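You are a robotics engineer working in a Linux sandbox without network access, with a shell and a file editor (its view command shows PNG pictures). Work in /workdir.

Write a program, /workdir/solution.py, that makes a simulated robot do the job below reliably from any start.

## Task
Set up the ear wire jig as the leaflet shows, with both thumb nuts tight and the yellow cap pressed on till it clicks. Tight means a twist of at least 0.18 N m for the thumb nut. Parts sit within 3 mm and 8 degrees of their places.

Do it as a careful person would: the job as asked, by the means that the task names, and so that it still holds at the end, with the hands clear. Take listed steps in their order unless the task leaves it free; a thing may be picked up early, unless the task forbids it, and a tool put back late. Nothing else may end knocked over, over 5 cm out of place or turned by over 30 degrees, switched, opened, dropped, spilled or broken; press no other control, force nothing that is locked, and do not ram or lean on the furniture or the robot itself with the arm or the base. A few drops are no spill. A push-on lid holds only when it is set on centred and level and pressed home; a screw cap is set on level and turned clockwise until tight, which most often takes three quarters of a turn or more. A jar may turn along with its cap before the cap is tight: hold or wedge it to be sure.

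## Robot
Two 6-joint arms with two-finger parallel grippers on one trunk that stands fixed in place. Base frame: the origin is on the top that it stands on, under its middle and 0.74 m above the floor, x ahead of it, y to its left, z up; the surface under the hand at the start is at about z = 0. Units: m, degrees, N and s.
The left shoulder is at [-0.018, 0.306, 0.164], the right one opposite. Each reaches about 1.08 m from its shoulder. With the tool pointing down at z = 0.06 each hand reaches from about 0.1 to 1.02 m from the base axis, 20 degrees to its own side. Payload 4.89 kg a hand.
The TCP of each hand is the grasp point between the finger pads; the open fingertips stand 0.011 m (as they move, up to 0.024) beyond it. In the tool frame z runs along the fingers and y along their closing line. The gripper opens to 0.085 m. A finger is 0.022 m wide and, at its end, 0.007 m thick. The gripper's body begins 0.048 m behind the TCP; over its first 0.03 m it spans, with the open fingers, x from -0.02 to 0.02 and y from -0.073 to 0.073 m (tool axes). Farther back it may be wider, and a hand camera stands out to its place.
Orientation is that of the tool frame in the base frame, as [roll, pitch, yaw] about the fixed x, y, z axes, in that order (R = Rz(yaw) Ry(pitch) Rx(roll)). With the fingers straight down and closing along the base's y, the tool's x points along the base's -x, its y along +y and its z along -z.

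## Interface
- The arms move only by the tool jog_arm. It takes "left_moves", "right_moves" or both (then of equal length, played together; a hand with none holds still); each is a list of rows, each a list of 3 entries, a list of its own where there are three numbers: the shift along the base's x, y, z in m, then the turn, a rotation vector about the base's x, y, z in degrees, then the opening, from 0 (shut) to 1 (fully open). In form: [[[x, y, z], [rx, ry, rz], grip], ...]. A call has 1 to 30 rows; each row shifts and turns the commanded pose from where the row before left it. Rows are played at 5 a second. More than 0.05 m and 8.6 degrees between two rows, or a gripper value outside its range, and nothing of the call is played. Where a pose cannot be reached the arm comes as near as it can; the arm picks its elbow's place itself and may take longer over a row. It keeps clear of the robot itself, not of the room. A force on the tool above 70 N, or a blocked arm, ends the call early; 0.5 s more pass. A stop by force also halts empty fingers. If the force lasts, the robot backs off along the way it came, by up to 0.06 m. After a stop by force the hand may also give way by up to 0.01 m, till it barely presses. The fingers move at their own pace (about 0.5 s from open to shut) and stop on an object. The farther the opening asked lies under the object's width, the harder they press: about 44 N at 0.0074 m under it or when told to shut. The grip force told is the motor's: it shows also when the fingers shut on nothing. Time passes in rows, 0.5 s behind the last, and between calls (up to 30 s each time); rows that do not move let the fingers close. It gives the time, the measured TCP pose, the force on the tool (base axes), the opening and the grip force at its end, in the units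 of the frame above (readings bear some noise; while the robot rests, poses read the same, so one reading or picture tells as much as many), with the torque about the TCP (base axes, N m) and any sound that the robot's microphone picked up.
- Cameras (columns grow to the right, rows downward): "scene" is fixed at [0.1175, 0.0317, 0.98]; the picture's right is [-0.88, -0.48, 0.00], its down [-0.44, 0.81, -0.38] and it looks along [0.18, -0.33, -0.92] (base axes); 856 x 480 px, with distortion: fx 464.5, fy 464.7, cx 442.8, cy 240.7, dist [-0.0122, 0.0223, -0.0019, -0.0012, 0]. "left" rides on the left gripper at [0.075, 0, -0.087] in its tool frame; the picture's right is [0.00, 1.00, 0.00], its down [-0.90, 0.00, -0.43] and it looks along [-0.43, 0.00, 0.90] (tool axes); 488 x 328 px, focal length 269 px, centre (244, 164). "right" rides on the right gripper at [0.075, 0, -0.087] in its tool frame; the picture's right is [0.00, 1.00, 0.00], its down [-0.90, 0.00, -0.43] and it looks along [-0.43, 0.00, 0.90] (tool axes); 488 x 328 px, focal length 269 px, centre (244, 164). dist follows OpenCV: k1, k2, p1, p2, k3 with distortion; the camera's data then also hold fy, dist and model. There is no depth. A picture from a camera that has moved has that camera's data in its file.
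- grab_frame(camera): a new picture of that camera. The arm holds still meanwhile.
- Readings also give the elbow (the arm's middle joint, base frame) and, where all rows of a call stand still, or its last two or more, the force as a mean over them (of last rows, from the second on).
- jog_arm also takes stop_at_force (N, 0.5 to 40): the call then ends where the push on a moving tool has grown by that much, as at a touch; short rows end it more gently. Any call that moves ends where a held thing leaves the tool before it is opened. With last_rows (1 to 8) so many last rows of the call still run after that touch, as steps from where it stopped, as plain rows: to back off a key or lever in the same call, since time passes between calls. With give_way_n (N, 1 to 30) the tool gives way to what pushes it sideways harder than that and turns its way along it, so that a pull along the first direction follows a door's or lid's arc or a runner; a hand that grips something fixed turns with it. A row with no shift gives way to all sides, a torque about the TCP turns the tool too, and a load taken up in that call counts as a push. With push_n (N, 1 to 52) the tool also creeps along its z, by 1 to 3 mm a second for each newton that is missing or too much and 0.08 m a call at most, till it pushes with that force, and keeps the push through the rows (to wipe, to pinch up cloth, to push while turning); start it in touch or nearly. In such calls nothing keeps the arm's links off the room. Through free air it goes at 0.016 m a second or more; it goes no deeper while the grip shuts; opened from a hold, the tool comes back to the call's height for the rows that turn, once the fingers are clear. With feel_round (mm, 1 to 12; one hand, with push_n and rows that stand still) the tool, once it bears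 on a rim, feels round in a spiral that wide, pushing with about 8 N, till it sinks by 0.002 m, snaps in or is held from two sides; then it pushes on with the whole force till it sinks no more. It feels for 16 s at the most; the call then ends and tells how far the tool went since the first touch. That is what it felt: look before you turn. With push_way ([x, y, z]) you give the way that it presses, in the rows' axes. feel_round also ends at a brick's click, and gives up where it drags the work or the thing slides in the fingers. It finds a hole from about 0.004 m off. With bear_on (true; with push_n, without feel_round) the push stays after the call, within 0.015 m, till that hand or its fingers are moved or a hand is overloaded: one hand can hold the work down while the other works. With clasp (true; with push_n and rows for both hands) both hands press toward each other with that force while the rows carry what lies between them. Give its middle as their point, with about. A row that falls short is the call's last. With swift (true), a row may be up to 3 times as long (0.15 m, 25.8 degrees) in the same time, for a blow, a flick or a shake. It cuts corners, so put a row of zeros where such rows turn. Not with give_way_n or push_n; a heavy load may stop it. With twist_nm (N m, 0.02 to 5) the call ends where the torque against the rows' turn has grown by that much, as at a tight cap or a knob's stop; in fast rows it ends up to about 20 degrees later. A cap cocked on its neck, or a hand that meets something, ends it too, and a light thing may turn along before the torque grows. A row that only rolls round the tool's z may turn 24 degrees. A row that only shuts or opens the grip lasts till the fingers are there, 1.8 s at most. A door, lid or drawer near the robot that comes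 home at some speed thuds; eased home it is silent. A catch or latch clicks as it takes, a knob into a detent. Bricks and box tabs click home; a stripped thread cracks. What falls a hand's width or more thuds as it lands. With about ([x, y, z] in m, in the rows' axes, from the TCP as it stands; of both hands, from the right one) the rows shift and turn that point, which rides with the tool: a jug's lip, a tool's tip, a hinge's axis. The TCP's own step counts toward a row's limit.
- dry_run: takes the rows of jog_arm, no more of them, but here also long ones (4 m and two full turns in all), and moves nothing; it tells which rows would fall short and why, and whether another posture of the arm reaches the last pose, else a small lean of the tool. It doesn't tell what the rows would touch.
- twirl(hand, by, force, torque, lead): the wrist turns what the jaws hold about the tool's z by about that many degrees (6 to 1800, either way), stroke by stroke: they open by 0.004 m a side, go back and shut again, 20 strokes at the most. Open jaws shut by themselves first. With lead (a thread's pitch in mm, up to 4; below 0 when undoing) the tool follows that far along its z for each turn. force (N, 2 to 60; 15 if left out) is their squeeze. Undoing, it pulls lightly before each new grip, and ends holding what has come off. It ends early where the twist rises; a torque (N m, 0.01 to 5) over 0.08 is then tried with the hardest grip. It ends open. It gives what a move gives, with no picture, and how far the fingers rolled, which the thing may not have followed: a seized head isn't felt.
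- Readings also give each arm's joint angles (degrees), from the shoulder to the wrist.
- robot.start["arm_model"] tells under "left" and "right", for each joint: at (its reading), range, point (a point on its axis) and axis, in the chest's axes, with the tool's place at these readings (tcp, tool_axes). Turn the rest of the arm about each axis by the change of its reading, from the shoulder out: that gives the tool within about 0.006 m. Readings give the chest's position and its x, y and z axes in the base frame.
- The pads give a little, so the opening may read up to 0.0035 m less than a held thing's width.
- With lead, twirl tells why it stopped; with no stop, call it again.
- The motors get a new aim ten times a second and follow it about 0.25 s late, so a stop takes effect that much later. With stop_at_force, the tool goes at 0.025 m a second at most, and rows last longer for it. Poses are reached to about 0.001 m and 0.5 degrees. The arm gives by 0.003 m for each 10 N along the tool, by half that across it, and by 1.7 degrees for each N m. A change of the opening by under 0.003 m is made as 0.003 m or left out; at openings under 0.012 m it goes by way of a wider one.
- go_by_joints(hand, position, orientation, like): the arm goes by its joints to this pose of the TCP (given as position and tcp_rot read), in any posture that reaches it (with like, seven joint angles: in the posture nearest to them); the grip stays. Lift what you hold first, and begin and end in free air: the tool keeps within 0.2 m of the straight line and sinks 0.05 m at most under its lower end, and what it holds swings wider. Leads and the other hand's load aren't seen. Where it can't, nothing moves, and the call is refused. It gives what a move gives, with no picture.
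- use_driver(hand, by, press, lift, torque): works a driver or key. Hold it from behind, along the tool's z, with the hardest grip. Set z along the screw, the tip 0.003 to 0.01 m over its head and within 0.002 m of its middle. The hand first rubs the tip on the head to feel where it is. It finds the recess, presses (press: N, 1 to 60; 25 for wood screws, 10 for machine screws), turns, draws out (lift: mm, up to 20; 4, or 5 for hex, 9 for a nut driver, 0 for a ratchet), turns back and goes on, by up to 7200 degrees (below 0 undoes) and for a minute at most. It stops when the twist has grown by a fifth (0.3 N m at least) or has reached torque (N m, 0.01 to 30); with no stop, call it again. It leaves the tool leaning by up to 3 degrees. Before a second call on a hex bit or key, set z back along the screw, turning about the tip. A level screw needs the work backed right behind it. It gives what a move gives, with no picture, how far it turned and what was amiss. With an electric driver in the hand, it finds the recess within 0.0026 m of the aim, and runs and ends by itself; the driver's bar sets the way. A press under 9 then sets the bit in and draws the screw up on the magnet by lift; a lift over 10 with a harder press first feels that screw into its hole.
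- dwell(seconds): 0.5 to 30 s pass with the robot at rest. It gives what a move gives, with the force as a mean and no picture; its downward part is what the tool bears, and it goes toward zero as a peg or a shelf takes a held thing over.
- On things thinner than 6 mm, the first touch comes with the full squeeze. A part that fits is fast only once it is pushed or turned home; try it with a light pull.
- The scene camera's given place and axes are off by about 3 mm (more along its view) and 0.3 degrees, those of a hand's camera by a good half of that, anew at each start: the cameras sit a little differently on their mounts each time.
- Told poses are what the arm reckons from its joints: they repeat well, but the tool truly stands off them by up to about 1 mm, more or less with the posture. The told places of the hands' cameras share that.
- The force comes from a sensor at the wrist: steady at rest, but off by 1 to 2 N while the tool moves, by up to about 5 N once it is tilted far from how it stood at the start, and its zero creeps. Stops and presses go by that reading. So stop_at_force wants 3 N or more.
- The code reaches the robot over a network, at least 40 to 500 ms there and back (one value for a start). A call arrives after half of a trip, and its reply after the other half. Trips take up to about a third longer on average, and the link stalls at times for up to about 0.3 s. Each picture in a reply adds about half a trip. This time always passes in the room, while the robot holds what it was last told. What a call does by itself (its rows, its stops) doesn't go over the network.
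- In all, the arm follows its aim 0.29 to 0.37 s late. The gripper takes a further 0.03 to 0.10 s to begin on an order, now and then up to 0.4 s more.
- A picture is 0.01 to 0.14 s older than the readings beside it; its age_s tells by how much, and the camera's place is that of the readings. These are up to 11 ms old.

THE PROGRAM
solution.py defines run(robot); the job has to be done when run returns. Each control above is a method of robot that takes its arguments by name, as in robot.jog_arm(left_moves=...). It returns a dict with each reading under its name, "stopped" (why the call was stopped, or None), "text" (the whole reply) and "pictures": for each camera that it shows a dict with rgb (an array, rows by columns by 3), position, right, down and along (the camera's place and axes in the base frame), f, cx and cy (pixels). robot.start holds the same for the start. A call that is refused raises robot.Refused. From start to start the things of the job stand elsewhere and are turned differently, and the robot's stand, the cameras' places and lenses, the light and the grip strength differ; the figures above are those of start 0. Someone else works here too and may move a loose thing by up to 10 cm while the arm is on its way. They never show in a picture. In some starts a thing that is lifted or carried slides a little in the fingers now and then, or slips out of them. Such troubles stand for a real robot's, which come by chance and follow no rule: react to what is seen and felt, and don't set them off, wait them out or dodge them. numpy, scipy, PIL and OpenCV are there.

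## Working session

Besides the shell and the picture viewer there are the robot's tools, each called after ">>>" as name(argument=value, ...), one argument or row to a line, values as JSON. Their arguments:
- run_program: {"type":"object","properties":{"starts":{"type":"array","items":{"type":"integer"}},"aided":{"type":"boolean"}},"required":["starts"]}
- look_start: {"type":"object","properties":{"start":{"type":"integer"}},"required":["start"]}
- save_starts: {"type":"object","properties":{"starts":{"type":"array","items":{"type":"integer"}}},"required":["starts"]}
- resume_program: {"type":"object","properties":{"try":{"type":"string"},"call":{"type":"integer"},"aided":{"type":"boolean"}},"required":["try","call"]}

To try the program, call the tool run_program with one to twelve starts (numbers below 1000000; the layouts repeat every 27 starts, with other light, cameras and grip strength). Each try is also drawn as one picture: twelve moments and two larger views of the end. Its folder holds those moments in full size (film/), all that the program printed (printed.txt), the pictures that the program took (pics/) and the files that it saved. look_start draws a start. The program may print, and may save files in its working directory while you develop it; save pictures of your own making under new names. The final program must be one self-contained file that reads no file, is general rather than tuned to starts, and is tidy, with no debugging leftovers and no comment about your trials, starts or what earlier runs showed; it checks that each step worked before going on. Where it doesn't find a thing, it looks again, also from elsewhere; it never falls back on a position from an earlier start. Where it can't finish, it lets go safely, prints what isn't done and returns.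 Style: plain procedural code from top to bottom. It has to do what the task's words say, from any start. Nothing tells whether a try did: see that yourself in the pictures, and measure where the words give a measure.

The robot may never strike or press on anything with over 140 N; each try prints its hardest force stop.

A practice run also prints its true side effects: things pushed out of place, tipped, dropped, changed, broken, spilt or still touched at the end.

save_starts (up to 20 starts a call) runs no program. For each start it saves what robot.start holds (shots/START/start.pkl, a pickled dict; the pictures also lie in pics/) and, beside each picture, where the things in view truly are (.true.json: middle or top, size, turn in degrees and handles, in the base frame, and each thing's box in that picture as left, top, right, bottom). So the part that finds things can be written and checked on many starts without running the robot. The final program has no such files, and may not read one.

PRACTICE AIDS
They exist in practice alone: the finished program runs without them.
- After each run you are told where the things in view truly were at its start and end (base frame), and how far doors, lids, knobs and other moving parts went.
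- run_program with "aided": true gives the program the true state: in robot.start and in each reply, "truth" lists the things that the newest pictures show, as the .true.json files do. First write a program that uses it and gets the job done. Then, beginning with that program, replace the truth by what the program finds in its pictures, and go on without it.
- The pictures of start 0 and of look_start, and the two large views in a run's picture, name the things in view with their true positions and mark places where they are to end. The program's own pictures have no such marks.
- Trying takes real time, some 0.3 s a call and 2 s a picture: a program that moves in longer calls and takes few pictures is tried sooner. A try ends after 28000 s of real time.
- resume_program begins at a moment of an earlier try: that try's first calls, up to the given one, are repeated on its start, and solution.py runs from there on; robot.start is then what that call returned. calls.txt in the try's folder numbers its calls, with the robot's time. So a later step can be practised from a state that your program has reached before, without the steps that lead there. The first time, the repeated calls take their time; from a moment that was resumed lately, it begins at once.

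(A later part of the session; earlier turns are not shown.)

View /tmp/a.png

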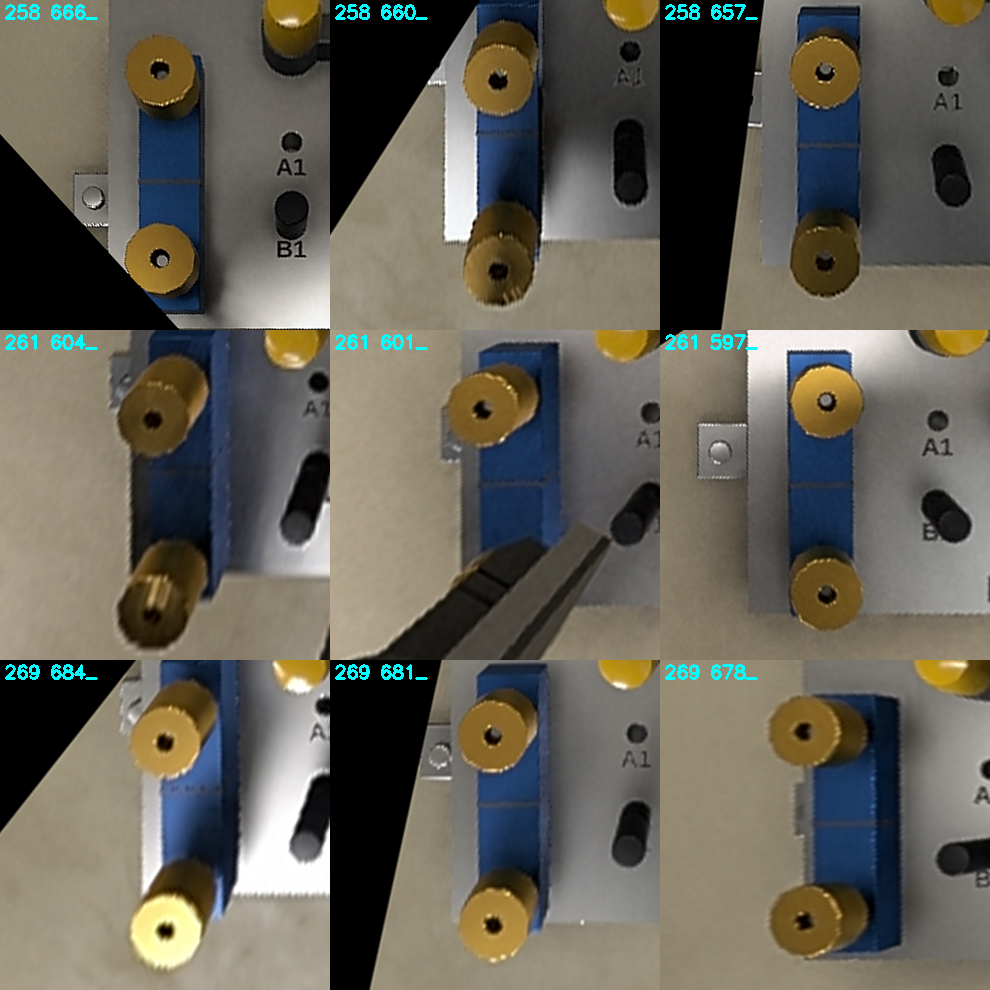

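>>> run_program(
  starts=[270,271,272,273,274,275,276,277,278,279,280,281],
)

```text
start 270: the program ran to its end; ended at 1064 s after 524 calls; force stops 0; side effects: none; picture: runs/056_start270/film.png
truly, at the start (base frame, m): large former middle [0.427, -0.415, 0.017], turned -87.0 degrees; stop peg middle [0.214, -0.279, 0.017], turned 153.0 degrees; stop peg middle [0.495, -0.353, 0.017], turned 142.0 degrees; stop peg middle [0.16, -0.327, 0.017], turned -97.0 degrees; wire guide middle [0.182, -0.21, 0.006], turned 130.0 degrees; bending lever middle [0.445, -0.198, 0.013], turned 88.0 degrees; nylon roller middle [0.14, -0.134, 0.007], turned -178.0 degrees; thumb nut middle [0.377, -0.006, 0.008], turned 9.0 degrees; thumb nut middle [0.255, 0.071, 0.008], turned 25.0 degrees; pivot cap middle [0.367, -0.066, 0.008], turned -39.0 degrees; ladybird eye middle [0.491, 0.106, 0.007], turned 90.0 degrees; ladybird eye middle [0.491, 0.156, 0.007], turned 90.0 degrees; leaflet middle [0.625, -0.297, 0.133], turned -90.0 degrees; ladybird head middle [0.427, 0.125, 0.006], turned -90.0 degrees; ladybird spot middle [0.491, 0.208, 0.007], turned 90.0 degrees; ladybird spot middle [0.491, 0.26, 0.007], turned 90.0 degrees
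truly, at the end (base frame, m): large former middle [0.304, -0.314, 0.023], turned -116.0 degrees; small former middle [0.338, -0.28, 0.023], turned 129.0 degrees; stop peg middle [0.304, -0.246, 0.023], turned 153.0 degrees; stop peg middle [0.339, -0.348, 0.023], turned 97.0 degrees; stop peg middle [0.305, -0.348, 0.023], turned -61.0 degrees; wire guide middle [0.317, -0.198, 0.026], turned 90.0 degrees; bending lever middle [0.377, -0.323, 0.033], turned -90.0 degrees; nylon roller middle [0.377, -0.292, 0.039], turned 137.0 degrees; thumb nut middle [0.351, -0.198, 0.039], turned -6.0 degrees; thumb nut middle [0.283, -0.198, 0.039], turned -14.0 degrees; pivot cap middle [0.377, -0.246, 0.04], turned -69.0 degrees; leaflet middle [0.63, 0.43, 0.133], turned -90.0 degrees
A thumb nut is tightened to 0.40 N m.
A thumb nut is tightened to 0.40 N m.
The jig is set up.

start 271: the program ran to its end; ended at 4632 s after 1773 calls; force stops 0; side effects: none; picture: runs/056_start271/film.png
truly, at the start (base frame, m): large former middle [0.288, -0.473, 0.017], turned 175.0 degrees; small former middle [0.255, -0.608, 0.017], turned 121.0 degrees; stop peg middle [0.41, -0.548, 0.017], turned -63.0 degrees; stop peg middle [0.341, -0.469, 0.006], turned 0.0 degrees; stop peg middle [0.544, -0.591, 0.017], turned 135.0 degrees; wire guide middle [0.314, -0.12, 0.006], turned 79.0 degrees; bending lever middle [0.433, -0.374, 0.013], turned -85.0 degrees; nylon roller middle [0.487, -0.094, 0.007], turned -156.0 degrees; thumb nut middle [0.47, -0.197, 0.008], turned 164.0 degrees; thumb nut middle [0.44, -0.15, 0.008], turned -178.0 degrees; pivot cap middle [0.216, -0.235, 0.008], turned 107.0 degrees; ladybird eye middle [0.491, 0.056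, 0.007], turned 90.0 degrees; ladybird eye middle [0.491, 0.106, 0.007], turned 90.0 degrees; ladybird spot middle [0.491, 0.158, 0.007], turned 90.0 degrees; leaflet middle [0.619, -0.316, 0.133], turned -88.0 degrees; ladybird spot middle [0.491, 0.21, 0.007], turned 90.0 degrees
truly, at the end (base frame, m): large former middle [0.305, -0.364, 0.023], turned 64.0 degrees; small former middle [0.338, -0.329, 0.023], turned 76.0 degrees; stop peg middle [0.305, -0.296, 0.023], turned -17.0 degrees; stop peg middle [0.304, -0.398, 0.023], turned -4.0 degrees; stop peg middle [0.338, -0.398, 0.023], turned 105.0 degrees; wire guide middle [0.317, -0.248, 0.026], turned 90.0 degrees; bending lever middle [0.378, -0.372, 0.033], turned -90.0 degrees; nylon roller middle [0.378, -0.341, 0.039], turned 174.0 degrees; thumb nut middle [0.283, -0.248, 0.039], turned 144.0 degrees; thumb nut middle [0.351, -0.248, 0.039], turned 156.0 degrees; pivot cap middle [0.377, -0.296, 0.04], turned 136.0 degrees; leaflet middle [0.63, 0.38, 0.133], turned -90.0 degrees; leaf plaque middle [0.373, 0.38, 0.018], turned -90.0 degrees; leaflet middle [0.619, -0.316, 0.133], turned -88.0 degrees
A thumb nut is tightened to 0.40 N m.
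A thumb nut is tightened to 0.40 N m.
Trying the stop peg again: the stop peg cannot be got at.
Trying the stop peg again: the stop peg cannot be got at.
The jig is set up.

start 272: the program ran to its end; ended at 1654 s after 827 calls; force stops 0; side effects: none; picture: runs/056_start272/film.png
truly, at the start (base frame, m): large former middle [0.433, -0.58, 0.017], turned 89.0 degrees; small former middle [0.453, -0.821, 0.017], turned -54.0 degrees; stop peg middle [0.182, -0.683, 0.017], turned 67.0 degrees; stop peg middle [0.204, -0.818, 0.017], turned 86.0 degrees; stop peg middle [0.229, -0.666, 0.017], turned 124.0 degrees; bending lever middle [0.136, -0.258, 0.013], turned 176.0 degrees; nylon roller middle [0.419, -0.418, 0.007], turned -135.0 degrees; thumb nut middle [0.347, -0.406, 0.008], turned 162.0 degrees; pivot cap middle [0.209, -0.614, 0.008], turned 147.0 degrees; ladybird collar middle [0.427, -0.07, 0.006], turned -90.0 degrees; left wing case middle [0.312, -0.067, 0.006], turned -90.0 degrees; ladybird spot middle [0.491, -0.04, 0.007], turned 90.0 degrees; ladybird spot middle [0.491, -0.092, 0.007], turned 90.0 degrees; right wing case middle [0.312, -0.163, 0.006], turned -90.0 degrees; ladybird head middle [0.427, -0.175, 0.006], turned -90.0 degrees; ladybird eye middle [0.491, -0.144, 0.007], turned 90.0 degrees
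truly, at the end (base frame, m): large former middle [0.433, -0.58, 0.017], turned 89.0 degrees; stop peg middle [0.182, -0.683, 0.017], turned 67.0 degrees; stop peg middle [0.204, -0.818, 0.017], turned 86.0 degrees; stop peg middle [0.229, -0.666, 0.017], turned 124.0 degrees; wire guide middle [0.317, -0.498, 0.026], turned -90.0 degrees; bending lever middle [0.378, -0.623, 0.033], turned -90.0 degrees; nylon roller middle [0.378, -0.591, 0.039], turned -156.0 degrees; thumb nut middle [0.283, -0.498, 0.039], turned 130.0 degrees; thumb nut middle [0.351, -0.498, 0.039], turned 161.0 degrees; pivot cap middle [0.377, -0.546, 0.04], turned 73.0 degrees; right wing case middle [0.312, -0.163, 0.006], turned -90.0 degrees; ladybird head middle [0.427, -0.175, 0.006], turned -90.0 degrees; left wing case middle [0.312, -0.067, 0.006], turned -90.0 degrees; ladybird eye middle [0.491, -0.194, 0.007], turned 90.0 degrees
A thumb nut is tightened to 0.40 N m.
A thumb nut is tightened to 0.40 N m.
Trying the bending lever again: the bending lever did not come along.
Trying the bending lever again: the bending lever did not go into its seat.
Trying the small former again: the small former did not come along.
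Trying the small former again: the small former did not come along.
Trying the small former again: stopped in row 19 (right hand): the held thing left the tool; the commanded pose is now the measured one.
Trying the small former again: the small former cannot be got at.
Trying the small former again: the small former cannot be got at.
Trying the small former again: the small former cannot be got at.
Trying the small former again: the small former cannot be got at.
Trying the small former again: the small former cannot be got at.
Trying the small former again: the small former cannot be got at.
Stopped, as the small former cannot be got at.  Not fitted: small former, large former, stop peg, stop peg, stop peg.

start 273: the program ran to its end; ended at 1226 s after 592 calls; force stops 0; side effects: none; picture: runs/056_start273/film.png
truly, at the start (base frame, m): large former middle [0.369, -0.417, 0.017], turned -120.0 degrees; stop peg middle [0.478, -0.205, 0.017], turned -34.0 degrees; wire guide middle [0.176, -0.289, 0.006], turned 103.0 degrees; bending lever middle [0.453, -0.488, 0.013], turned -103.0 degrees; nylon roller middle [0.438, -0.245, 0.007], turned -116.0 degrees; thumb nut middle [0.263, -0.068, 0.008], turned 179.0 degrees; thumb nut middle [0.297, 0.043, 0.008], turned 91.0 degrees; pivot cap middle [0.272, -0.118, 0.008], turned -107.0 degrees; ladybird head middle [0.427, 0.125, 0.006], turned -90.0 degrees; ladybird eye middle [0.491, 0.106, 0.007], turned 90.0 degrees; right wing case middle [0.312, 0.137, 0.006], turned -90.0 degrees; leaflet middle [0.613, -0.227, 0.133], turned -91.0 degrees; ladybird eye middle [0.491, 0.156, 0.007], turned 90.0 degrees; ladybird spot middle [0.491, 0.208, 0.007], turned 90.0 degrees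; ladybird collar middle [0.426, 0.23, 0.006], turned -90.0 degrees; left wing case middle [0.312, 0.233, 0.006], turned -90.0 degrees
truly, at the end (base frame, m): large former middle [0.304, -0.314, 0.023], turned 150.0 degrees; small former middle [0.338, -0.28, 0.023], turned -158.0 degrees; stop peg middle [0.304, -0.246, 0.023], turned -42.0 degrees; stop peg middle [0.305, -0.348, 0.023], turned -125.0 degrees; stop peg middle [0.338, -0.348, 0.023], turned 158.0 degrees; wire guide middle [0.317, -0.198, 0.026], turned 90.0 degrees; bending lever middle [0.377, -0.322, 0.033], turned -91.0 degrees; nylon roller middle [0.377, -0.29, 0.039], turned -111.0 degrees; thumb nut middle [0.283, -0.198, 0.039], turned 143.0 degrees; thumb nut middle [0.351, -0.198, 0.039], turned 69.0 degrees; pivot cap middle [0.377, -0.246, 0.04], turned -138.0 degrees; leaflet middle [0.63, 0.43, 0.133], turned -90.0 degrees; leaf plaque middle [0.373, 0.43, 0.018], turned -90.0 degrees; leaflet middle [0.613, -0.227, 0.133], turned -91.0 degrees
A thumb nut is tightened to 0.40 N m.
A thumb nut is tightened to 0.40 N m.
Trying the nylon roller again: the fingers did not close on the nylon roller.
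The jig is set up.

start 274: the program ran to its end; ended at 2074 s after 970 calls; force stops 0; side effects: none; picture: runs/056_start274/film.png
truly, at the start (base frame, m): large former middle [0.097, -0.696, 0.017], turned -119.0 degrees; small former middle [0.463, -0.468, 0.017], turned -93.0 degrees; stop peg middle [0.368, -0.719, 0.006], turned 0.0 degrees; stop peg middle [0.121, -0.879, 0.017], turned -100.0 degrees; stop peg middle [0.43, -0.583, 0.006], turned 89.0 degrees; wire guide middle [0.327, -0.359, 0.006], turned -138.0 degrees; bending lever middle [0.163, -0.594, 0.013], turned -88.0 degrees; nylon roller middle [0.48, -0.558, 0.007], turned 76.0 degrees; thumb nut middle [0.219, -0.281, 0.008], turned -149.0 degrees; pivot cap middle [0.196, -0.213, 0.008], turned -140.0 degrees; leaflet middle [0.63, 0.13, 0.133], turned -90.0 degrees; ladybird spot middle [0.491, -0.04, 0.007], turned 90.0 degrees; ladybird spot middle [0.491, -0.092, 0.007], turned 90.0 degrees; ladybird eye middle [0.491, -0.144, 0.007], turned 90.0 degrees; ladybird collar middle [0.427, -0.07, 0.006], turned -90.0 degrees; ladybird eye middle [0.491, -0.194, 0.007], turned 90.0 degrees
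truly, at the end (base frame, m): large former middle [0.305, -0.614, 0.023], turned -75.0 degrees; small former middle [0.339, -0.58, 0.023], turned -124.0 degrees; stop peg middle [0.304, -0.545, 0.023], turned 41.0 degrees; stop peg middle [0.339, -0.648, 0.023], turned -55.0 degrees; stop peg middle [0.304, -0.648, 0.023], turned 15.0 degrees; wire guide middle [0.317, -0.498, 0.026], turned -90.0 degrees; bending lever middle [0.378, -0.623, 0.033], turned -90.0 degrees; nylon roller middle [0.378, -0.591, 0.039], turned 40.0 degrees; thumb nut middle [0.351, -0.498, 0.039], turned -93.0 degrees; thumb nut middle [0.283, -0.498, 0.039], turned 168.0 degrees; pivot cap middle [0.377, -0.546, 0.04], turned -96.0 degrees; right wing case middle [0.312, -0.163, 0.006], turned -90.0 degrees; ladybird head middle [0.427, -0.175, 0.006], turned -90.0 degrees; ladybird leg middle [0.444, 0.408, 0.005], turned 0.0 degrees; ladybird leg middle [0.334, 0.408, 0.005], turned 0.0 degrees; left wing case middle [0.312, -0.067, 0.006], turned -90.0 degrees
Trying the thumb nut again: stopped in row 2 (right hand): the held thing left the tool; the commanded pose is now the measured one.
A thumb nut is tightened to 0.40 N m.
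A thumb nut is tightened to 0.40 N m.
Trying the nylon roller again: stopped in row 7 (right hand): the held thing left the tool; the commanded pose is now the measured one.
The jig is set up.

start 275: the program ran to its end; ended at 1084 s after 523 calls; force stops 0; side effects: none; picture: runs/056_start275/film.png
truly, at the start (base frame, m): large former middle [0.308, -0.433, 0.017], turned -99.0 degrees; small former middle [0.444, -0.458, 0.017], turned 153.0 degrees; stop peg middle [0.488, -0.214, 0.017], turned -1.0 degrees; stop peg middle [0.193, -0.624, 0.017], turned -30.0 degrees; stop peg middle [0.547, -0.484, 0.017], turned 169.0 degrees; wire guide middle [0.194, 0.035, 0.006], turned 127.0 degrees; bending lever middle [0.139, -0.27, 0.013], turned -76.0 degrees; nylon roller middle [0.304, -0.059, 0.007], turned 129.0 degrees; thumb nut middle [0.48, -0.171, 0.008], turned 77.0 degrees; thumb nut middle [0.246, -0.091, 0.008], turned -145.0 degrees; pivot cap middle [0.233, -0.269, 0.008], turned -137.0 degrees; ladybird eye middle [0.491, 0.106, 0.007], turned 90.0 degrees; leaflet middle [0.63, -0.234, 0.133], turned -89.0 degrees; ladybird head middle [0.427, 0.125, 0.006], turned -90.0 degrees; ladybird eye middle [0.491, 0.156, 0.007], turned 90.0 degrees; right wing case middle [0.312, 0.137, 0.006], turned -90.0 degrees
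truly, at the end (base frame, m): large former middle [0.304, -0.314, 0.023], turned -145.0 degrees; small former middle [0.339, -0.28, 0.023], turned -177.0 degrees; stop peg middle [0.304, -0.245, 0.023], turned -1.0 degrees; stop peg middle [0.304, -0.348, 0.023], turned 45.0 degrees; stop peg middle [0.338, -0.348, 0.023], turned 124.0 degrees; wire guide middle [0.318, -0.198, 0.026], turned 90.0 degrees; bending lever middle [0.377, -0.323, 0.033], turned -90.0 degrees; nylon roller middle [0.377, -0.291, 0.039], turned 83.0 degrees; thumb nut middle [0.351, -0.198, 0.039], turned 96.0 degrees; thumb nut middle [0.283, -0.198, 0.039], turned -169.0 degrees; pivot cap middle [0.377, -0.246, 0.04], turned 178.0 degrees; leaflet middle [0.63, 0.43, 0.133], turned -90.0 degrees
A thumb nut is tightened to 0.37 N m.
A thumb nut is tightened to 0.38 N m.
The jig is set up.

start 276: the program ran to its end; ended at 1314 s after 594 calls; force stops 0; side effects: none; picture: runs/056_start276/film.png
truly, at the start (base frame, m): large former middle [0.463, -0.476, 0.017], turned 22.0 degrees; small former middle [0.486, -0.416, 0.017], turned -22.0 degrees; stop peg middle [0.42, -0.416, 0.017], turned 157.0 degrees; stop peg middle [0.307, -0.621, 0.017], turned 164.0 degrees; stop peg middle [0.239, -0.364, 0.017], turned -59.0 degrees; wire guide middle [0.35, 0.023, 0.006], turned -90.0 degrees; bending lever middle [0.452, -0.28, 0.013], turned 116.0 degrees; nylon roller middle [0.267, -0.057, 0.007], turned -100.0 degrees; thumb nut middle [0.116, -0.001, 0.008], turned 60.0 degrees; pivot cap middle [0.472, -0.082, 0.008], turned 19.0 degrees; leaflet middle [0.621, -0.276, 0.133], turned -89.0 degrees; ladybird eye middle [0.491, 0.106, 0.007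], turned 90.0 degrees; ladybird eye middle [0.491, 0.156, 0.007], turned 90.0 degrees; ladybird head middle [0.427, 0.125, 0.006], turned -90.0 degrees; ladybird spot middle [0.491, 0.208, 0.007], turned 90.0 degrees; ladybird collar middle [0.426, 0.23, 0.006], turned -90.0 degrees
truly, at the end (base frame, m): large former middle [0.305, -0.314, 0.023], turned -24.0 degrees; small former middle [0.338, -0.28, 0.023], turned -8.0 degrees; stop peg middle [0.305, -0.348, 0.023], turned 141.0 degrees; stop peg middle [0.305, -0.246, 0.023], turned 164.0 degrees; stop peg middle [0.338, -0.348, 0.023], turned -89.0 degrees; wire guide middle [0.317, -0.198, 0.026], turned -90.0 degrees; bending lever middle [0.378, -0.322, 0.033], turned -90.0 degrees; nylon roller middle [0.378, -0.29, 0.039], turned -146.0 degrees; thumb nut middle [0.351, -0.198, 0.039], turned 58.0 degrees; thumb nut middle [0.283, -0.198, 0.039], turned -115.0 degrees; pivot cap middle [0.377, -0.246, 0.04], turned 3.0 degrees; leaflet middle [0.63, 0.43, 0.133], turned -90.0 degrees; leaflet middle [0.621, -0.276, 0.133], turned -89.0 degrees
A thumb nut is tightened to 0.40 N m.
A thumb nut is tightened to 0.40 N m.
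The jig is set up.

start 277: the program ran to its end; ended at 1233 s after 567 calls; force stops 0; side effects: none; picture: runs/056_start277/film.png
truly, at the start (base frame, m): large former middle [0.228, -0.447, 0.017], turned -60.0 degrees; stop peg middle [0.201, -0.317, 0.017], turned -144.0 degrees; stop peg middle [0.388, -0.61, 0.017], turned 150.0 degrees; stop peg middle [0.434, -0.411, 0.017], turned -132.0 degrees; wire guide middle [0.353, -0.003, 0.006], turned -15.0 degrees; bending lever middle [0.451, -0.281, 0.013], turned -90.0 degrees; nylon roller middle [0.199, 0.035, 0.007], turned -75.0 degrees; thumb nut middle [0.168, -0.233, 0.008], turned -82.0 degrees; thumb nut middle [0.364, -0.132, 0.008], turned 2.0 degrees; pivot cap middle [0.11, -0.099, 0.008], turned -127.0 degrees; leaflet middle [0.59, -0.297, 0.133], turned -92.0 degrees; ladybird head middle [0.427, 0.125, 0.006], turned -90.0 degrees; ladybird eye middle [0.491, 0.106, 0.007], turned 90.0 degrees; right wing case middle [0.312, 0.137, 0.006], turned -90.0 degrees; ladybird eye middle [0.491, 0.156, 0.007], turned 90.0 degrees; ladybird spot middle [0.491, 0.208, 0.007], turned 90.0 degrees
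truly, at the end (base frame, m): large former middle [0.304, -0.314, 0.023], turned -105.0 degrees; small former middle [0.339, -0.28, 0.023], turned -139.0 degrees; stop peg middle [0.304, -0.348, 0.023], turned -113.0 degrees; stop peg middle [0.339, -0.348, 0.023], turned 46.0 degrees; stop peg middle [0.304, -0.246, 0.023], turned -103.0 degrees; wire guide middle [0.317, -0.198, 0.026], turned -90.0 degrees; bending lever middle [0.378, -0.322, 0.033], turned -90.0 degrees; nylon roller middle [0.377, -0.291, 0.039], turned -134.0 degrees; thumb nut middle [0.283, -0.198, 0.039], turned -140.0 degrees; thumb nut middle [0.351, -0.198, 0.039], turned -5.0 degrees; pivot cap middle [0.377, -0.246, 0.04], turned -173.0 degrees; leaflet middle [0.63, 0.43, 0.133], turned -90.0 degrees; leaf plaque middle [0.373, 0.43, 0.018], turned -90.0 degrees; leaflet middle [0.59, -0.297, 0.133], turned -92.0 degrees
Trying the thumb nut again: the fingers did not close on the thumb nut.
A thumb nut is tightened to 0.40 N m.
A thumb nut is tightened to 0.40 N m.
The jig is set up.

start 278: the program ran to its end; ended at 1505 s after 756 calls; force stops 0; side effects: none; picture: runs/056_start278/film.png
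truly, at the start (base frame, m): large former middle [0.459, -0.608, 0.017], turned -26.0 degrees; small former middle [0.201, -0.645, 0.017], turned -35.0 degrees; stop peg middle [0.202, -0.31, 0.017], turned -139.0 degrees; stop peg middle [0.414, -0.749, 0.017], turned 43.0 degrees; wire guide middle [0.27, -0.072, 0.006], turned -88.0 degrees; bending lever middle [0.472, -0.118, 0.013], turned 46.0 degrees; nylon roller middle [0.234, -0.262, 0.007], turned -21.0 degrees; thumb nut middle [0.069, -0.181, 0.008], turned 160.0 degrees; thumb nut middle [0.363, -0.117, 0.008], turned 164.0 degrees; pivot cap middle [0.305, -0.145, 0.008], turned -138.0 degrees; ladybird head middle [0.427, 0.025, 0.006], turned -90.0 degrees; right wing case middle [0.312, 0.037, 0.006], turned -90.0 degrees; ladybird eye middle [0.491, 0.006, 0.007], turned 90.0 degrees; ladybird eye middle [0.491, 0.056, 0.007], turned 90.0 degrees; ladybird collar middle [0.426, 0.13, 0.006], turned -90.0 degrees; ladybird spot middle [0.491, 0.108, 0.007], turned 90.0 degrees
truly, at the end (base frame, m): large former middle [0.304, -0.414, 0.023], turned -21.0 degrees; small former middle [0.339, -0.38, 0.023], turned -159.0 degrees; stop peg middle [0.304, -0.448, 0.023], turned 93.0 degrees; stop peg middle [0.338, -0.448, 0.023], turned -167.0 degrees; stop peg middle [0.304, -0.346, 0.023], turned -167.0 degrees; wire guide middle [0.317, -0.298, 0.026], turned -90.0 degrees; bending lever middle [0.377, -0.422, 0.033], turned -90.0 degrees; nylon roller middle [0.378, -0.391, 0.039], turned 68.0 degrees; thumb nut middle [0.351, -0.298, 0.039], turned 175.0 degrees; thumb nut middle [0.283, -0.298, 0.039], turned 122.0 degrees; pivot cap middle [0.377, -0.346, 0.04], turned -168.0 degrees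; ladybird feeler middle [0.456, 0.502, 0.005], turned 0.0 degrees; ladybird feeler middle [0.366, 0.502, 0.005], turned 0.0 degrees; ladybird leg middle [0.444, 0.561, 0.005], turned 0.0 degrees; leaflet middle [0.63, 0.33, 0.133], turned -90.0 degrees; ladybird leg middle [0.444, 0.608, 0.005], turned 0.0 degrees
Trying the wire guide again: the wire guide is no longer where it was.
Trying the thumb nut again: stopped in row 8 (right hand): the held thing left the tool; the commanded pose is now the measured one.
A thumb nut is tightened to 0.40 N m.
A thumb nut is tightened to 0.40 N m.
Trying the stop peg again: stopped in row 5 (right hand): the held thing left the tool; the commanded pose is now the measured one.
The jig is set up.

start 279: the program ran to its end; ended at 1314 s after 574 calls; force stops 0; side effects: none; picture: runs/056_start279/film.png
truly, at the start (base frame, m): large former middle [0.418, -0.577, 0.017], turned -77.0 degrees; small former middle [0.354, -0.938, 0.017], turned -173.0 degrees; stop peg middle [0.14, -0.71, 0.017], turned 156.0 degrees; stop peg middle [0.21, -0.865, 0.017], turned -25.0 degrees; wire guide middle [0.143, -0.621, 0.006], turned -5.0 degrees; bending lever middle [0.258, -0.419, 0.013], turned -165.0 degrees; thumb nut middle [0.263, -0.263, 0.008], turned -144.0 degrees; thumb nut middle [0.449, -0.471, 0.008], turned -47.0 degrees; pivot cap middle [0.193, -0.307, 0.008], turned 74.0 degrees; ladybird collar middle [0.427, -0.07, 0.006], turned -90.0 degrees; left wing case middle [0.312, -0.067, 0.006], turned -90.0 degrees; ladybird spot middle [0.491, -0.04, 0.007], turned 90.0 degrees; ladybird spot middle [0.491, -0.092, 0.007], turned 90.0 degrees; right wing case middle [0.312,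 -0.163, 0.006], turned -90.0 degrees; ladybird head middle [0.427, -0.175, 0.006], turned -90.0 degrees; ladybird eye middle [0.491, -0.144, 0.007], turned 90.0 degrees
truly, at the end (base frame, m): large former middle [0.304, -0.614, 0.023], turned -93.0 degrees; small former middle [0.338, -0.58, 0.023], turned 116.0 degrees; stop peg middle [0.338, -0.648, 0.023], turned -161.0 degrees; stop peg middle [0.304, -0.546, 0.023], turned 161.0 degrees; stop peg middle [0.304, -0.648, 0.023], turned -14.0 degrees; wire guide middle [0.317, -0.498, 0.026], turned 90.0 degrees; bending lever middle [0.378, -0.622, 0.033], turned -90.0 degrees; nylon roller middle [0.378, -0.591, 0.039], turned 105.0 degrees; thumb nut middle [0.283, -0.498, 0.039], turned 157.0 degrees; thumb nut middle [0.351, -0.498, 0.039], turned -67.0 degrees; pivot cap middle [0.377, -0.546, 0.04], turned 91.0 degrees; right wing case middle [0.312, -0.163, 0.006], turned -90.0 degrees; ladybird head middle [0.427, -0.175, 0.006], turned -90.0 degrees; ladybird leg middle [0.444, 0.408, 0.005], turned 0.0 degrees; ladybird leg middle [0.334, 0.408, 0.005], turned 0.0 degrees; left wing case middle [0.312, -0.067, 0.006], turned -90.0 degrees
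A thumb nut is tightened to 0.40 N m.
A thumb nut is tightened to 0.40 N m.
The jig is set up.

start 280: the program ran to its end; ended at 2158 s after 790 calls; force stops 0; side effects: none; picture: runs/056_start280/film.png
truly, at the start (base frame, m): large former middle [0.504, -0.766, 0.017], turned -147.0 degrees; small former middle [0.225, -0.661, 0.017], turned 154.0 degrees; stop peg middle [0.314, -0.847, 0.017], turned -120.0 degrees; stop peg middle [0.138, -0.834, 0.017], turned 121.0 degrees; stop peg middle [0.446, -0.641, 0.017], turned -85.0 degrees; wire guide middle [0.179, -0.489, 0.006], turned 119.0 degrees; bending lever middle [0.459, -0.495, 0.013], turned -102.0 degrees; nylon roller middle [0.487, -0.313, 0.007], turned -110.0 degrees; thumb nut middle [0.368, -0.203, 0.008], turned -138.0 degrees; thumb nut middle [0.332, -0.313, 0.008], turned 162.0 degrees; pivot cap middle [0.276, -0.333, 0.008], turned -1.0 degrees; ladybird head middle [0.427, -0.075, 0.006], turned -90.0 degrees; right wing case middle [0.312, -0.063, 0.006], turned -90.0 degrees; ladybird collar middle [0.426, 0.03, 0.006], turned -90.0 degrees; ladybird eye middle [0.491, -0.044, 0.007], turned 90.0 degrees; left wing case middle [0.312, 0.033, 0.006], turned -90.0 degrees
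truly, at the end (base frame, m): stop peg middle [0.161, -0.821, 0.006], turned -149.0 degrees; wire guide middle [0.317, -0.398, 0.026], turned 90.0 degrees; bending lever middle [0.377, -0.522, 0.033], turned -90.0 degrees; nylon roller middle [0.378, -0.491, 0.039], turned -140.0 degrees; thumb nut middle [0.283, -0.398, 0.039], turned 152.0 degrees; thumb nut middle [0.351, -0.398, 0.039], turned 160.0 degrees; pivot cap middle [0.377, -0.446, 0.04], turned 29.0 degrees
A thumb nut is tightened to 0.40 N m.
A thumb nut is tightened to 0.40 N m.
Trying the stop peg again: stopped in row 11 (right hand): the held thing left the tool; the commanded pose is now the measured one.
Trying the stop peg again: the arm fell short.
Trying the stop peg again: there is no way to get a look.
Trying the stop peg again: there is no way to get a look.
Trying the stop peg again: there is no way to get a look.
Trying the stop peg again: there is no way to get a look.
Trying the stop peg again: there is no way to get a look.
Trying the stop peg again: there is no way to get a look.
Trying the stop peg again: there is no way to get a look.
Stopped, as there is no way to get a look.  Not fitted: stop peg.

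start 281: the program ran to its end; ended at 1083 s after 530 calls; force stops 0; side effects: none; picture: runs/056_start281/film.png
truly, at the start (base frame, m): large former middle [0.471, -0.761, 0.017], turned 175.0 degrees; small former middle [0.344, -0.309, 0.017], turned -86.0 degrees; stop peg middle [0.233, -0.683, 0.017], turned 24.0 degrees; stop peg middle [0.407, -0.643, 0.017], turned -102.0 degrees; stop peg middle [0.17, -0.625, 0.017], turned 99.0 degrees; wire guide middle [0.163, -0.525, 0.006], turned -158.0 degrees; bending lever middle [0.225, -0.275, 0.013], turned 178.0 degrees; nylon roller middle [0.259, -0.208, 0.007], turned 98.0 degrees; thumb nut middle [0.226, -0.323, 0.008], turned 141.0 degrees; thumb nut middle [0.383, -0.137, 0.008], turned 62.0 degrees; pivot cap middle [0.396, -0.296, 0.008], turned 86.0 degrees; ladybird eye middle [0.491, -0.044, 0.007], turned 90.0 degrees; ladybird eye middle [0.491, -0.094, 0.007], turned 90.0 degrees; ladybird spot middle [0.491, 0.008, 0.007], turned 90.0 degrees; ladybird spot middle [0.491, 0.06, 0.007], turned 90.0 degrees; ladybird head middle [0.427, -0.075, 0.006], turned -90.0 degrees
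truly, at the end (base frame, m): large former middle [0.304, -0.514, 0.023], turned -177.0 degrees; small former middle [0.338, -0.48, 0.023], turned -116.0 degrees; stop peg middle [0.304, -0.548, 0.023], turned 128.0 degrees; stop peg middle [0.304, -0.446, 0.023], turned -87.0 degrees; stop peg middle [0.338, -0.548, 0.023], turned 24.0 degrees; wire guide middle [0.317, -0.398, 0.026], turned -90.0 degrees; bending lever middle [0.377, -0.523, 0.033], turned -90.0 degrees; nylon roller middle [0.377, -0.491, 0.039], turned 37.0 degrees; thumb nut middle [0.351, -0.398, 0.039], turned 125.0 degrees; thumb nut middle [0.283, -0.398, 0.039], turned -34.0 degrees; pivot cap middle [0.377, -0.446, 0.04], turned 55.0 degrees; leaflet middle [0.58, -0.378, 0.133], turned -103.0 degrees; right wing case middle [0.312, -0.063, 0.006], turned -90.0 degrees; ladybird head middle [0.427, -0.075, 0.006], turned -90.0 degrees
A thumb nut is tightened to 0.40 N m.
A thumb nut is tightened to 0.40 N m.
The jig is set up.
```

```bash
cd /workdir && head -60 solution.py && echo ... && grep -n -i -E "open\(|pickle|truth|imwrite|\.save|log\(|debug|layout|trial|\brun [0-9]|start [0-9]|earlier|sleep" solution.py; grep -n "print(" solution.py; sed -n '/^def run/,$p' solution.py
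```

```text
"""Sets up the ear wire jig with the right arm and its hand camera.

The program finds the jig's plate, surveys the bench, and then takes the leaflet's steps in their
order: find the part, plan a grasp that suits both its present place and its seat, carry it over,
feel it home, fasten it, and look whether it sits.  Poses are 4 x 4 matrices in the base frame.
Lengths are in metres, except in the drawings made with block() and drum(), which are in mm.
"""
import contextlib
import functools
import itertools
from collections import Counter

import cv2
import numpy as np
from scipy.sparse.csgraph import dijkstra
from scipy.spatial.transform import Rotation

# ---------------------------------------------------------------- poses and solids

MM = 0.001
UP = np.array([0.0, 0.0, 1.0])
inverse = np.linalg.inv


def length(v):
    return np.sqrt(np.einsum("...i,...i", v, v))


def unit(v):
    return v / np.maximum(length(v), 1e-12)[..., None]


def angle_between(a, b):
    return np.degrees(np.arccos(np.clip((unit(a) * unit(b)).sum(-1), -1, 1)))


def pose(x=0.0, y=0.0, z=0.0, roll=0.0, pitch=0.0, yaw=0.0):
    T = np.eye(4)
    T[:3, :3] = Rotation.from_euler("xyz", [roll, pitch, yaw], degrees=True).as_matrix()
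    T[:3, 3] = x, y, z
    return T


def shifted(T, shift):
    T = T.copy()
    T[..., :3, 3] += shift
    return T


def nudge(step):
    """The pose made of a shift and a rotation vector."""
    T = np.eye(4)
    T[:3, :3] = cv2.Rodrigues(np.asarray(step[3:], float))[0]
    T[:3, 3] = step[:3]
    return T


def apply(T, points):
    return np.asarray(points, float) @ T[:3, :3].T + T[:3, 3]

...
737:    above = np.log(sample(view["image"], at, cv2.INTER_LINEAR) + 10)
820:    white = np.log(cv2.morphologyEx(view["image"][..., 2], cv2.MORPH_CLOSE, np.ones((5, 5))) + 10)
894:    even = np.uint8(pale & (cv2.morphologyEx(np.log(light), cv2.MORPH_GRADIENT, np.ones((2, 2))) < 0.07))
958:    light = np.log(sample(view["image"], pixels(view, spots), cv2.INTER_LINEAR).sum(2) + 6)
1665:        print(f"A thumb nut is tightened to {torque:.2f} N m.")
1827:                print(f"Trying the {kind} again: {troubles[-1]}.")
1887:        print("The pivot cap had come up, and has clicked home again.")
1916:        print("The jig is set up.")
1919:        print(f"Stopped, as {why}.  Not fitted: {', '.join(missing.elements()) or 'none, but not all is checked'}.")
def run_down(s, seat):
    """Give the thumb nut on a stud a few turns; tell whether that has made it snug."""
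    reach_round_nut(s, seat)
    reply = note(s, s["robot"].twirl(hand="right", by=800, force=30, torque=SNUG, lead=1))
    s["aim"] = s["tool"]
    set_opening(s, 0.036)
    withdraw(s)
    return "rose to the torque" in reply["text"]


def unscrew(s, nut):
    """Take a thumb nut off the stud on which it stands, and put it down."""
    if come_down_on(s, middle_of(nut) - 0.002 * UP, 0.034, 45) > 0.002:
        raise Trouble("the fingers do not get round the thumb nut")
    held = dict(kind=nut["kind"], pose=inverse(s["tool"]) @ nut["pose"], width=0.0255)
    note(s, s["robot"].twirl(hand="right", by=-800, force=30, lead=-1))
    s["aim"] = s["tool"]
    if s["width"] > held["width"] + 0.002:
        raise Trouble("the thumb nut did not come off its stud")
    s["held"], s["loose"] = held, without(s["loose"], [nut])
    set_opening(s, held["width"] - 0.01)
    withdraw(s)
    put_down(s, resting_places(s, nut["kind"], nut["pose"], obstacles(s)))


def twist(s):
    return s["robot"].dwell(seconds=0.5)["right_moment"][2]


def pull_tight(s, seat, leverage):
    """Tighten a snug thumb nut, with a twist of leverage times the fingers' squeeze; tell whether that was reached.

    Fingers that shut on a snug nut's corners twist it one way or the other.  So the nut is first eased back
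    till it runs free, and the twist is counted from there.
    """
    reach_round_nut(s, seat)
    start, idle, tight = s["aim"], twist(s), False
    set_opening(s, 0)
    play(s, straight(start, start @ pose(yaw=-45)))
    torque = float(np.clip(leverage * s["squeeze"], LEAST_TWIST, MOST_TWIST))
    if all(abs(twist(s) - idle) < 0.07 for _ in range(4)):
        reply = play(s, [start @ pose(yaw=yaw) for yaw in range(-42, 46, 3)], twist_nm=torque)
        tight = "torque grew" in (reply["stopped"] or "")
    set_opening(s, 0.036)
    withdraw(s)
    if tight:
        print(f"A thumb nut is tightened to {torque:.2f} N m.")
    return tight


def tighten(s, seat):
    """Run down the thumb nut that stands on its stud and pull it tight, asking for less if the fingers slip."""
    for _ in range(8):
        if run_down(s, seat) and any(pull_tight(s, seat, leverage) for leverage in (0.015, 0.014, 0.012, 0.01)):
            return
    raise Trouble("the thumb nut did not get tight")


def press(s, thing, force):
    """Press on a thing's top with the shut fingers, harder and harder, till it clicks or the force is reached."""
    top = np.r_[thing["pose"][:2, 3], rim_points(thing["solids"])[:, 2].max()]
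    come_down_on(s, top - 0.002 * UP, 0, 0)
    touch, rest = s["aim"], s["force"][2]
    for depth in np.arange(0.002, 0.03, 0.0015):
        if play(s, [shifted(touch, -depth * UP)])["stopped"] or s["clicked"] or s["force"][2] - rest > force:
            break
    play(s, straight(s["aim"], touch, 0.004))
    withdraw(s)


def straighten(s, seat):
    """Turn the lever into line, by shutting the fingers on its handle where that should be."""
    poses = np.array([seat @ pose(0.135, 0, 0.006, pitch=tilt, yaw=yaw) @ pose(z=fingertip(0.03)) @ DOWN
                      for tilt in range(-30, 31, 15) for yaw in (0, 180)])
    s["opening"] = 0.034
    tool = stand_over(s, poses, s["opening"], obstacles(s))
    if tool is None or feel_down(s, tool, 0, 5) > 0.003:
        raise Trouble("the fingers do not get round the lever's handle")
    set_opening(s, 0.013)
    set_opening(s, 0.026)
    withdraw(s)


def as_seated(s, kind, seat, views):
    """A part as it is found at its seat in some views, with how far its middle is above and beside its place."""
    views = [dict(view, eye=shifted(view["eye"], -plate_offset(s, view))) for view in views]
    guesses = [thing_at(kind, shifted(seat, up * UP)) for up in np.arange(0, 0.016, 0.003)]
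    spread = [0.0005, 0.0005, 0.003, 0.03, 0.03, 0.03]
    thing = max((refined(s, guess, views, spread) for guess in guesses), key=score_of)
    x, y, z = (rim_points(thing["solids"]) - rim_points(guesses[0]["solids"])).mean(0)
    return dict(thing, height=z, aside=np.hypot(x, y))


def inspect(s, kind, seat):
    """Look closely at a seat, and from further sides if there is doubt.  Returns the part that is in it, or None."""
    views = []
    for least, highest in ((0.62, KINDS[kind]["proud"] * MM + HOME), (0.55, np.inf)):
        views = look_round(s, thing_at(kind, seat), 40, views)
        thing = as_seated(s, kind, seat, views)
        in_line = length((thing["pose"] - seat)[:2, 3]) < 0.0025 and angle_between(thing["pose"][:3, 2], UP) < 7
        if thing["score"] > least and thing["height"] < highest and in_line:
            s["loose"] = [other for other in s["loose"] if gap_between(thing, other) > -0.0035]
            return thing
    return None


# ---------------------------------------------------------------- the job


def recover(s):
    """After trouble: get the hand empty and clear of everything."""
    note(s, s["robot"].dwell(seconds=2))
    s["aim"], held = s["tool"], s["held"]
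    dropped = held and s["width"] < held["width"] - 0.005
    if dropped:
        s["held"] = None
    if s["tool"][2, 3] < 0.09:
        with contextlib.suppress(Trouble):
            withdraw(s)
    if dropped:
        take_stock(s, look_round(s, thing_at(held["kind"], pose(*s["tool"][:2, 3]))))
        survey(s)
    elif held:
        for tilt in (pose(), pose(pitch=90), pose(pitch=-90), s["tool"] @ held["pose"]):
            with contextlib.suppress(NoWay):
                return put_down(s, resting_places(s, held["kind"], tilt, obstacles(s)))
        raise NoWay(f"there is no way to put the {held['kind']} down")


def relocate(s, thing):
    """Take a part to a handy spot, to rest there in any pose; if it cannot be gripped, push it along."""
    kind, solids = thing["kind"], obstacles(s, [thing])
    for tilts in (rests(kind, [0]), [thing["pose"]]):
        places = np.vstack([resting_places(s, kind, T, solids) for T in tilts])
        if take(s, thing, ways_to_take(s, thing, places, solids)):
            return put_down(s, places)
    return shove(s, thing)


def clear_away(s, thing):
    """Move a loose part that is in the way; forget it if a close look does not bear it out."""
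    examine(s, thing, thing["kind"])
    there = [other for other in s["loose"] if gap_between(thing, other) < -0.0035]
    thing = max(there, key=score_of, default=None)
    if thing and trust(s, thing) > 0.69:
        relocate(s, thing)
    elif thing and thing["score"] < 0.69:
        s["loose"] = without(s["loose"], there)


def neighbours(s, things, within):
    """The other loose things that are close to some things, the nearest first."""
    others = without(s["loose"], things)
    gaps = [min(gap_between(thing, other) for thing in things) for other in others]
    return [others[i] for i in np.argsort(gaps) if gaps[i] < within]


def fetch(s, kind, seat):
    """Find a part and set it into its seat, by way of resting places where it has to be gripped anew."""
    seats, fitted = seat @ alike(kind), thing_at(kind, seat)
    beneath = thing_at(kind, shifted(seat, -0.015 * UP))
    for other in neighbours(s, [fitted, beneath], 0.004):
        if other["kind"] != kind:
            clear_away(s, other)
    for attempt in range(6):
        thing = find(s, kind)
        if kind == "thumb nut" and thing["pose"][2, 2] < -0.9 and length((thing["pose"] - seat)[:2, 3]) < HOME:
            unscrew(s, thing)
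            continue
        s["tried"].append(middle_of(thing))
        way = take(s, thing, plan(s, thing, seats))
        if way and way["goals"] is seats:
            insert(s, seats)
            let_go(s)
            return withdraw(s)
        if way:
            put_down(s, way["goals"])
        elif attempt % 2 == 0 and (in_the_way := neighbours(s, [thing, fitted], 0.04)):
            clear_away(s, in_the_way[0])
        else:
            relocate(s, thing)
    raise Trouble(f"no fitting grip on the {kind} was found")


def fasten(s, thing, seat):
    """Tighten, press home or line up a part that is in its seat, if it needs that; returns it as it is then seen."""
    kind = thing["kind"]
    if kind == "thumb nut":
        tighten(s, seat)
    elif kind == "pivot cap":
        press(s, thing, 55)
        if not s["clicked"]:
            raise Trouble("the pivot cap did not click")
    elif kind != "bending lever" and thing["height"] > HOME:
        press(s, thing, 25)
    elif kind == "bending lever" and thing["height"] < HOME < thing["aside"]:
        straighten(s, seat)
    else:
        return thing
    return inspect(s, kind, seat)


def do_step(s, kind, seat, look_first=False):
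    """Fit one part and see that it sits.  After trouble the step goes on from how things then stand."""
    troubles = []
    while len(troubles) < 10 and sum(isinstance(trouble, Lost) for trouble in troubles) < 2:
        try:
            if troubles:
                print(f"Trying the {kind} again: {troubles[-1]}.")
                recover(s)
            thing = look_first and inspect(s, kind, seat)
            look_first = True
            if not thing:
                fetch(s, kind, seat)
                thing = inspect(s, kind, seat)
            thing = thing and fasten(s, thing, seat)
            if thing and thing["height"] < HOME:
                return s["seated"].append(thing_at(kind, seat))
            if thing and kind != "thumb nut":
                s["loose"].append(thing)
                look_first = False
            survey(s)
            raise Trouble(f"the {kind} does not sit in its place")
        except (Trouble, s["robot"].Refused) as why:
            troubles.append(why)
    raise Trouble(troubles[-1])


def get_bearings(s):
    """Find the jig, the leaflet and the loose parts."""
    for tries_left in (2, 1, 0):
        try:
            clear_the_stage(s)
            find_jig(s)
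            find_leaflet(s)
            return survey(s, calibrate(s))
        except Trouble:
            if not tries_left:
                raise
            recover(s)


def sits(thing):
    return thing is not None and thing["score"] > 0.5 and max(thing["height"], thing["aside"]) < HOME


def check_all(s):
    """Look the finished jig over, and see again to any part that does not sit at several looks."""
    views = look_round(s, dict(solids=s["fixtures"][:1]))
    for thing in list(s["seated"]):
        kind, seat, s["seated"] = thing["kind"], thing["pose"], without(s["seated"], [thing])
        seen = as_seated(s, kind, seat, views)
        for _ in range(2):
            with contextlib.suppress(NoWay):
                seen = seen if sits(seen) else inspect(s, kind, seat)
        if sits(seen):
            s["seated"].append(thing)
        else:
            do_step(s, kind, seat, look_first=True)


def press_cap_again(s):
    """A knock on the lever can prise the cap out of its catch, by too little to be seen: so press it once more."""
    cap = next(thing for thing in s["seated"] if thing["kind"] == "pivot cap")
    s["seated"], s["clicked"] = without(s["seated"], [cap]), False
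    press(s, cap, 45)
    s["seated"].append(cap)
    if s["clicked"]:
        print("The pivot cap had come up, and has clicked home again.")


def stand_clear(s):
    """Leave the hand empty and high above the bench."""
    for _ in range(3):
        with contextlib.suppress(Trouble, s["robot"].Refused):
            recover(s)
            if travel(s, pose(0.3, -0.25, 0.4) @ DOWN):
                return
    if s["held"]:
        with contextlib.suppress(Trouble):
            feel_down(s, s["aim"], s["aim"][2, 3], 4)
            let_go(s)
            withdraw(s)


def run(robot):
    s = dict(robot=robot, room=[], leaflet=[], fixtures=[], loose=[], strangers=[], hunches=[], seated=[],
             barred=[], tried=[], held=None, clicked=False, opening=FULLY_OPEN, mount=np.eye(4),
             turns=itertools.count())
    note(s, robot.start)
    s["aim"], s["camera"] = s["tool"], inverse(s["tool"]) @ told_pose(robot.start["pictures"]["right"])
    try:
        get_bearings(s)
        for kind, seat in STEPS:
            do_step(s, kind, s["jig"] @ seat)
        check_all(s)
        press_cap_again(s)
        print("The jig is set up.")
    except (Trouble, robot.Refused) as why:
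        missing = Counter(kind for kind, _ in STEPS) - Counter(thing["kind"] for thing in s["seated"])
        print(f"Stopped, as {why}.  Not fitted: {', '.join(missing.elements()) or 'none, but not all is checked'}.")
    stand_clear(s)
```

```bash
cd /workdir; tail -45 runs/056_start280/calls.txt | cut -c1-260; ls runs/056_start280/film runs/056_start272/film
```

```text
746 1821.0 s jog_arm
747 1823.5 s jog_arm
748 1827.4 s jog_arm
749 1829.4 s jog_arm
750 1829.6 s dry_run
751 1835.0 s jog_arm
752 1835.1 s grab_frame
753 1835.3 s dry_run
754 1842.1 s jog_arm
755 1843.3 s jog_arm
756 1843.4 s grab_frame
757 1844.5 s dry_run
758 1846.9 s jog_arm
759 1847.0 s grab_frame
760 1847.3 s dry_run
761 1853.7 s jog_arm
762 1853.8 s grab_frame
763 1864.6 s dry_run
764 1867.8 s jog_arm
765 1868.9 s jog_arm
766 1871.5 s jog_arm
767 1875.3 s jog_arm
768 1877.1 s jog_arm
769 1879.7 s dwell
770 1880.7 s jog_arm
771 1913.3 s dwell
772 1914.3 s jog_arm
773 1946.9 s dwell
774 1947.9 s jog_arm
775 1980.5 s dwell
776 1981.5 s jog_arm
777 2014.1 s dwell
778 2015.1 s jog_arm
779 2047.7 s dwell
780 2048.7 s jog_arm
781 2081.3 s dwell
782 2082.3 s jog_arm
783 2114.9 s dwell
784 2115.9 s jog_arm
785 2148.5 s dwell
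786 2149.5 s jog_arm
787 2152.6 s dwell
788 2153.5 s jog_arm
789 2156.6 s dwell
790 2157.6 s jog_arm
runs/056_start272/film:
00_0s.png
01_29s.png
02_75s.png
03_110s.png
04_142s.png
05_298s.png
06_419s.png
07_729s.png
08_901s.png
09_1112s.png
10_1526s.png
11_1654s.png

runs/056_start280/film:
00_0s.png
01_43s.png
02_89s.png
03_113s.png
04_160s.png
05_404s.png
06_711s.png
07_983s.png
08_1367s.png
09_1612s.png
10_1913s.png
11_2158s.png
```

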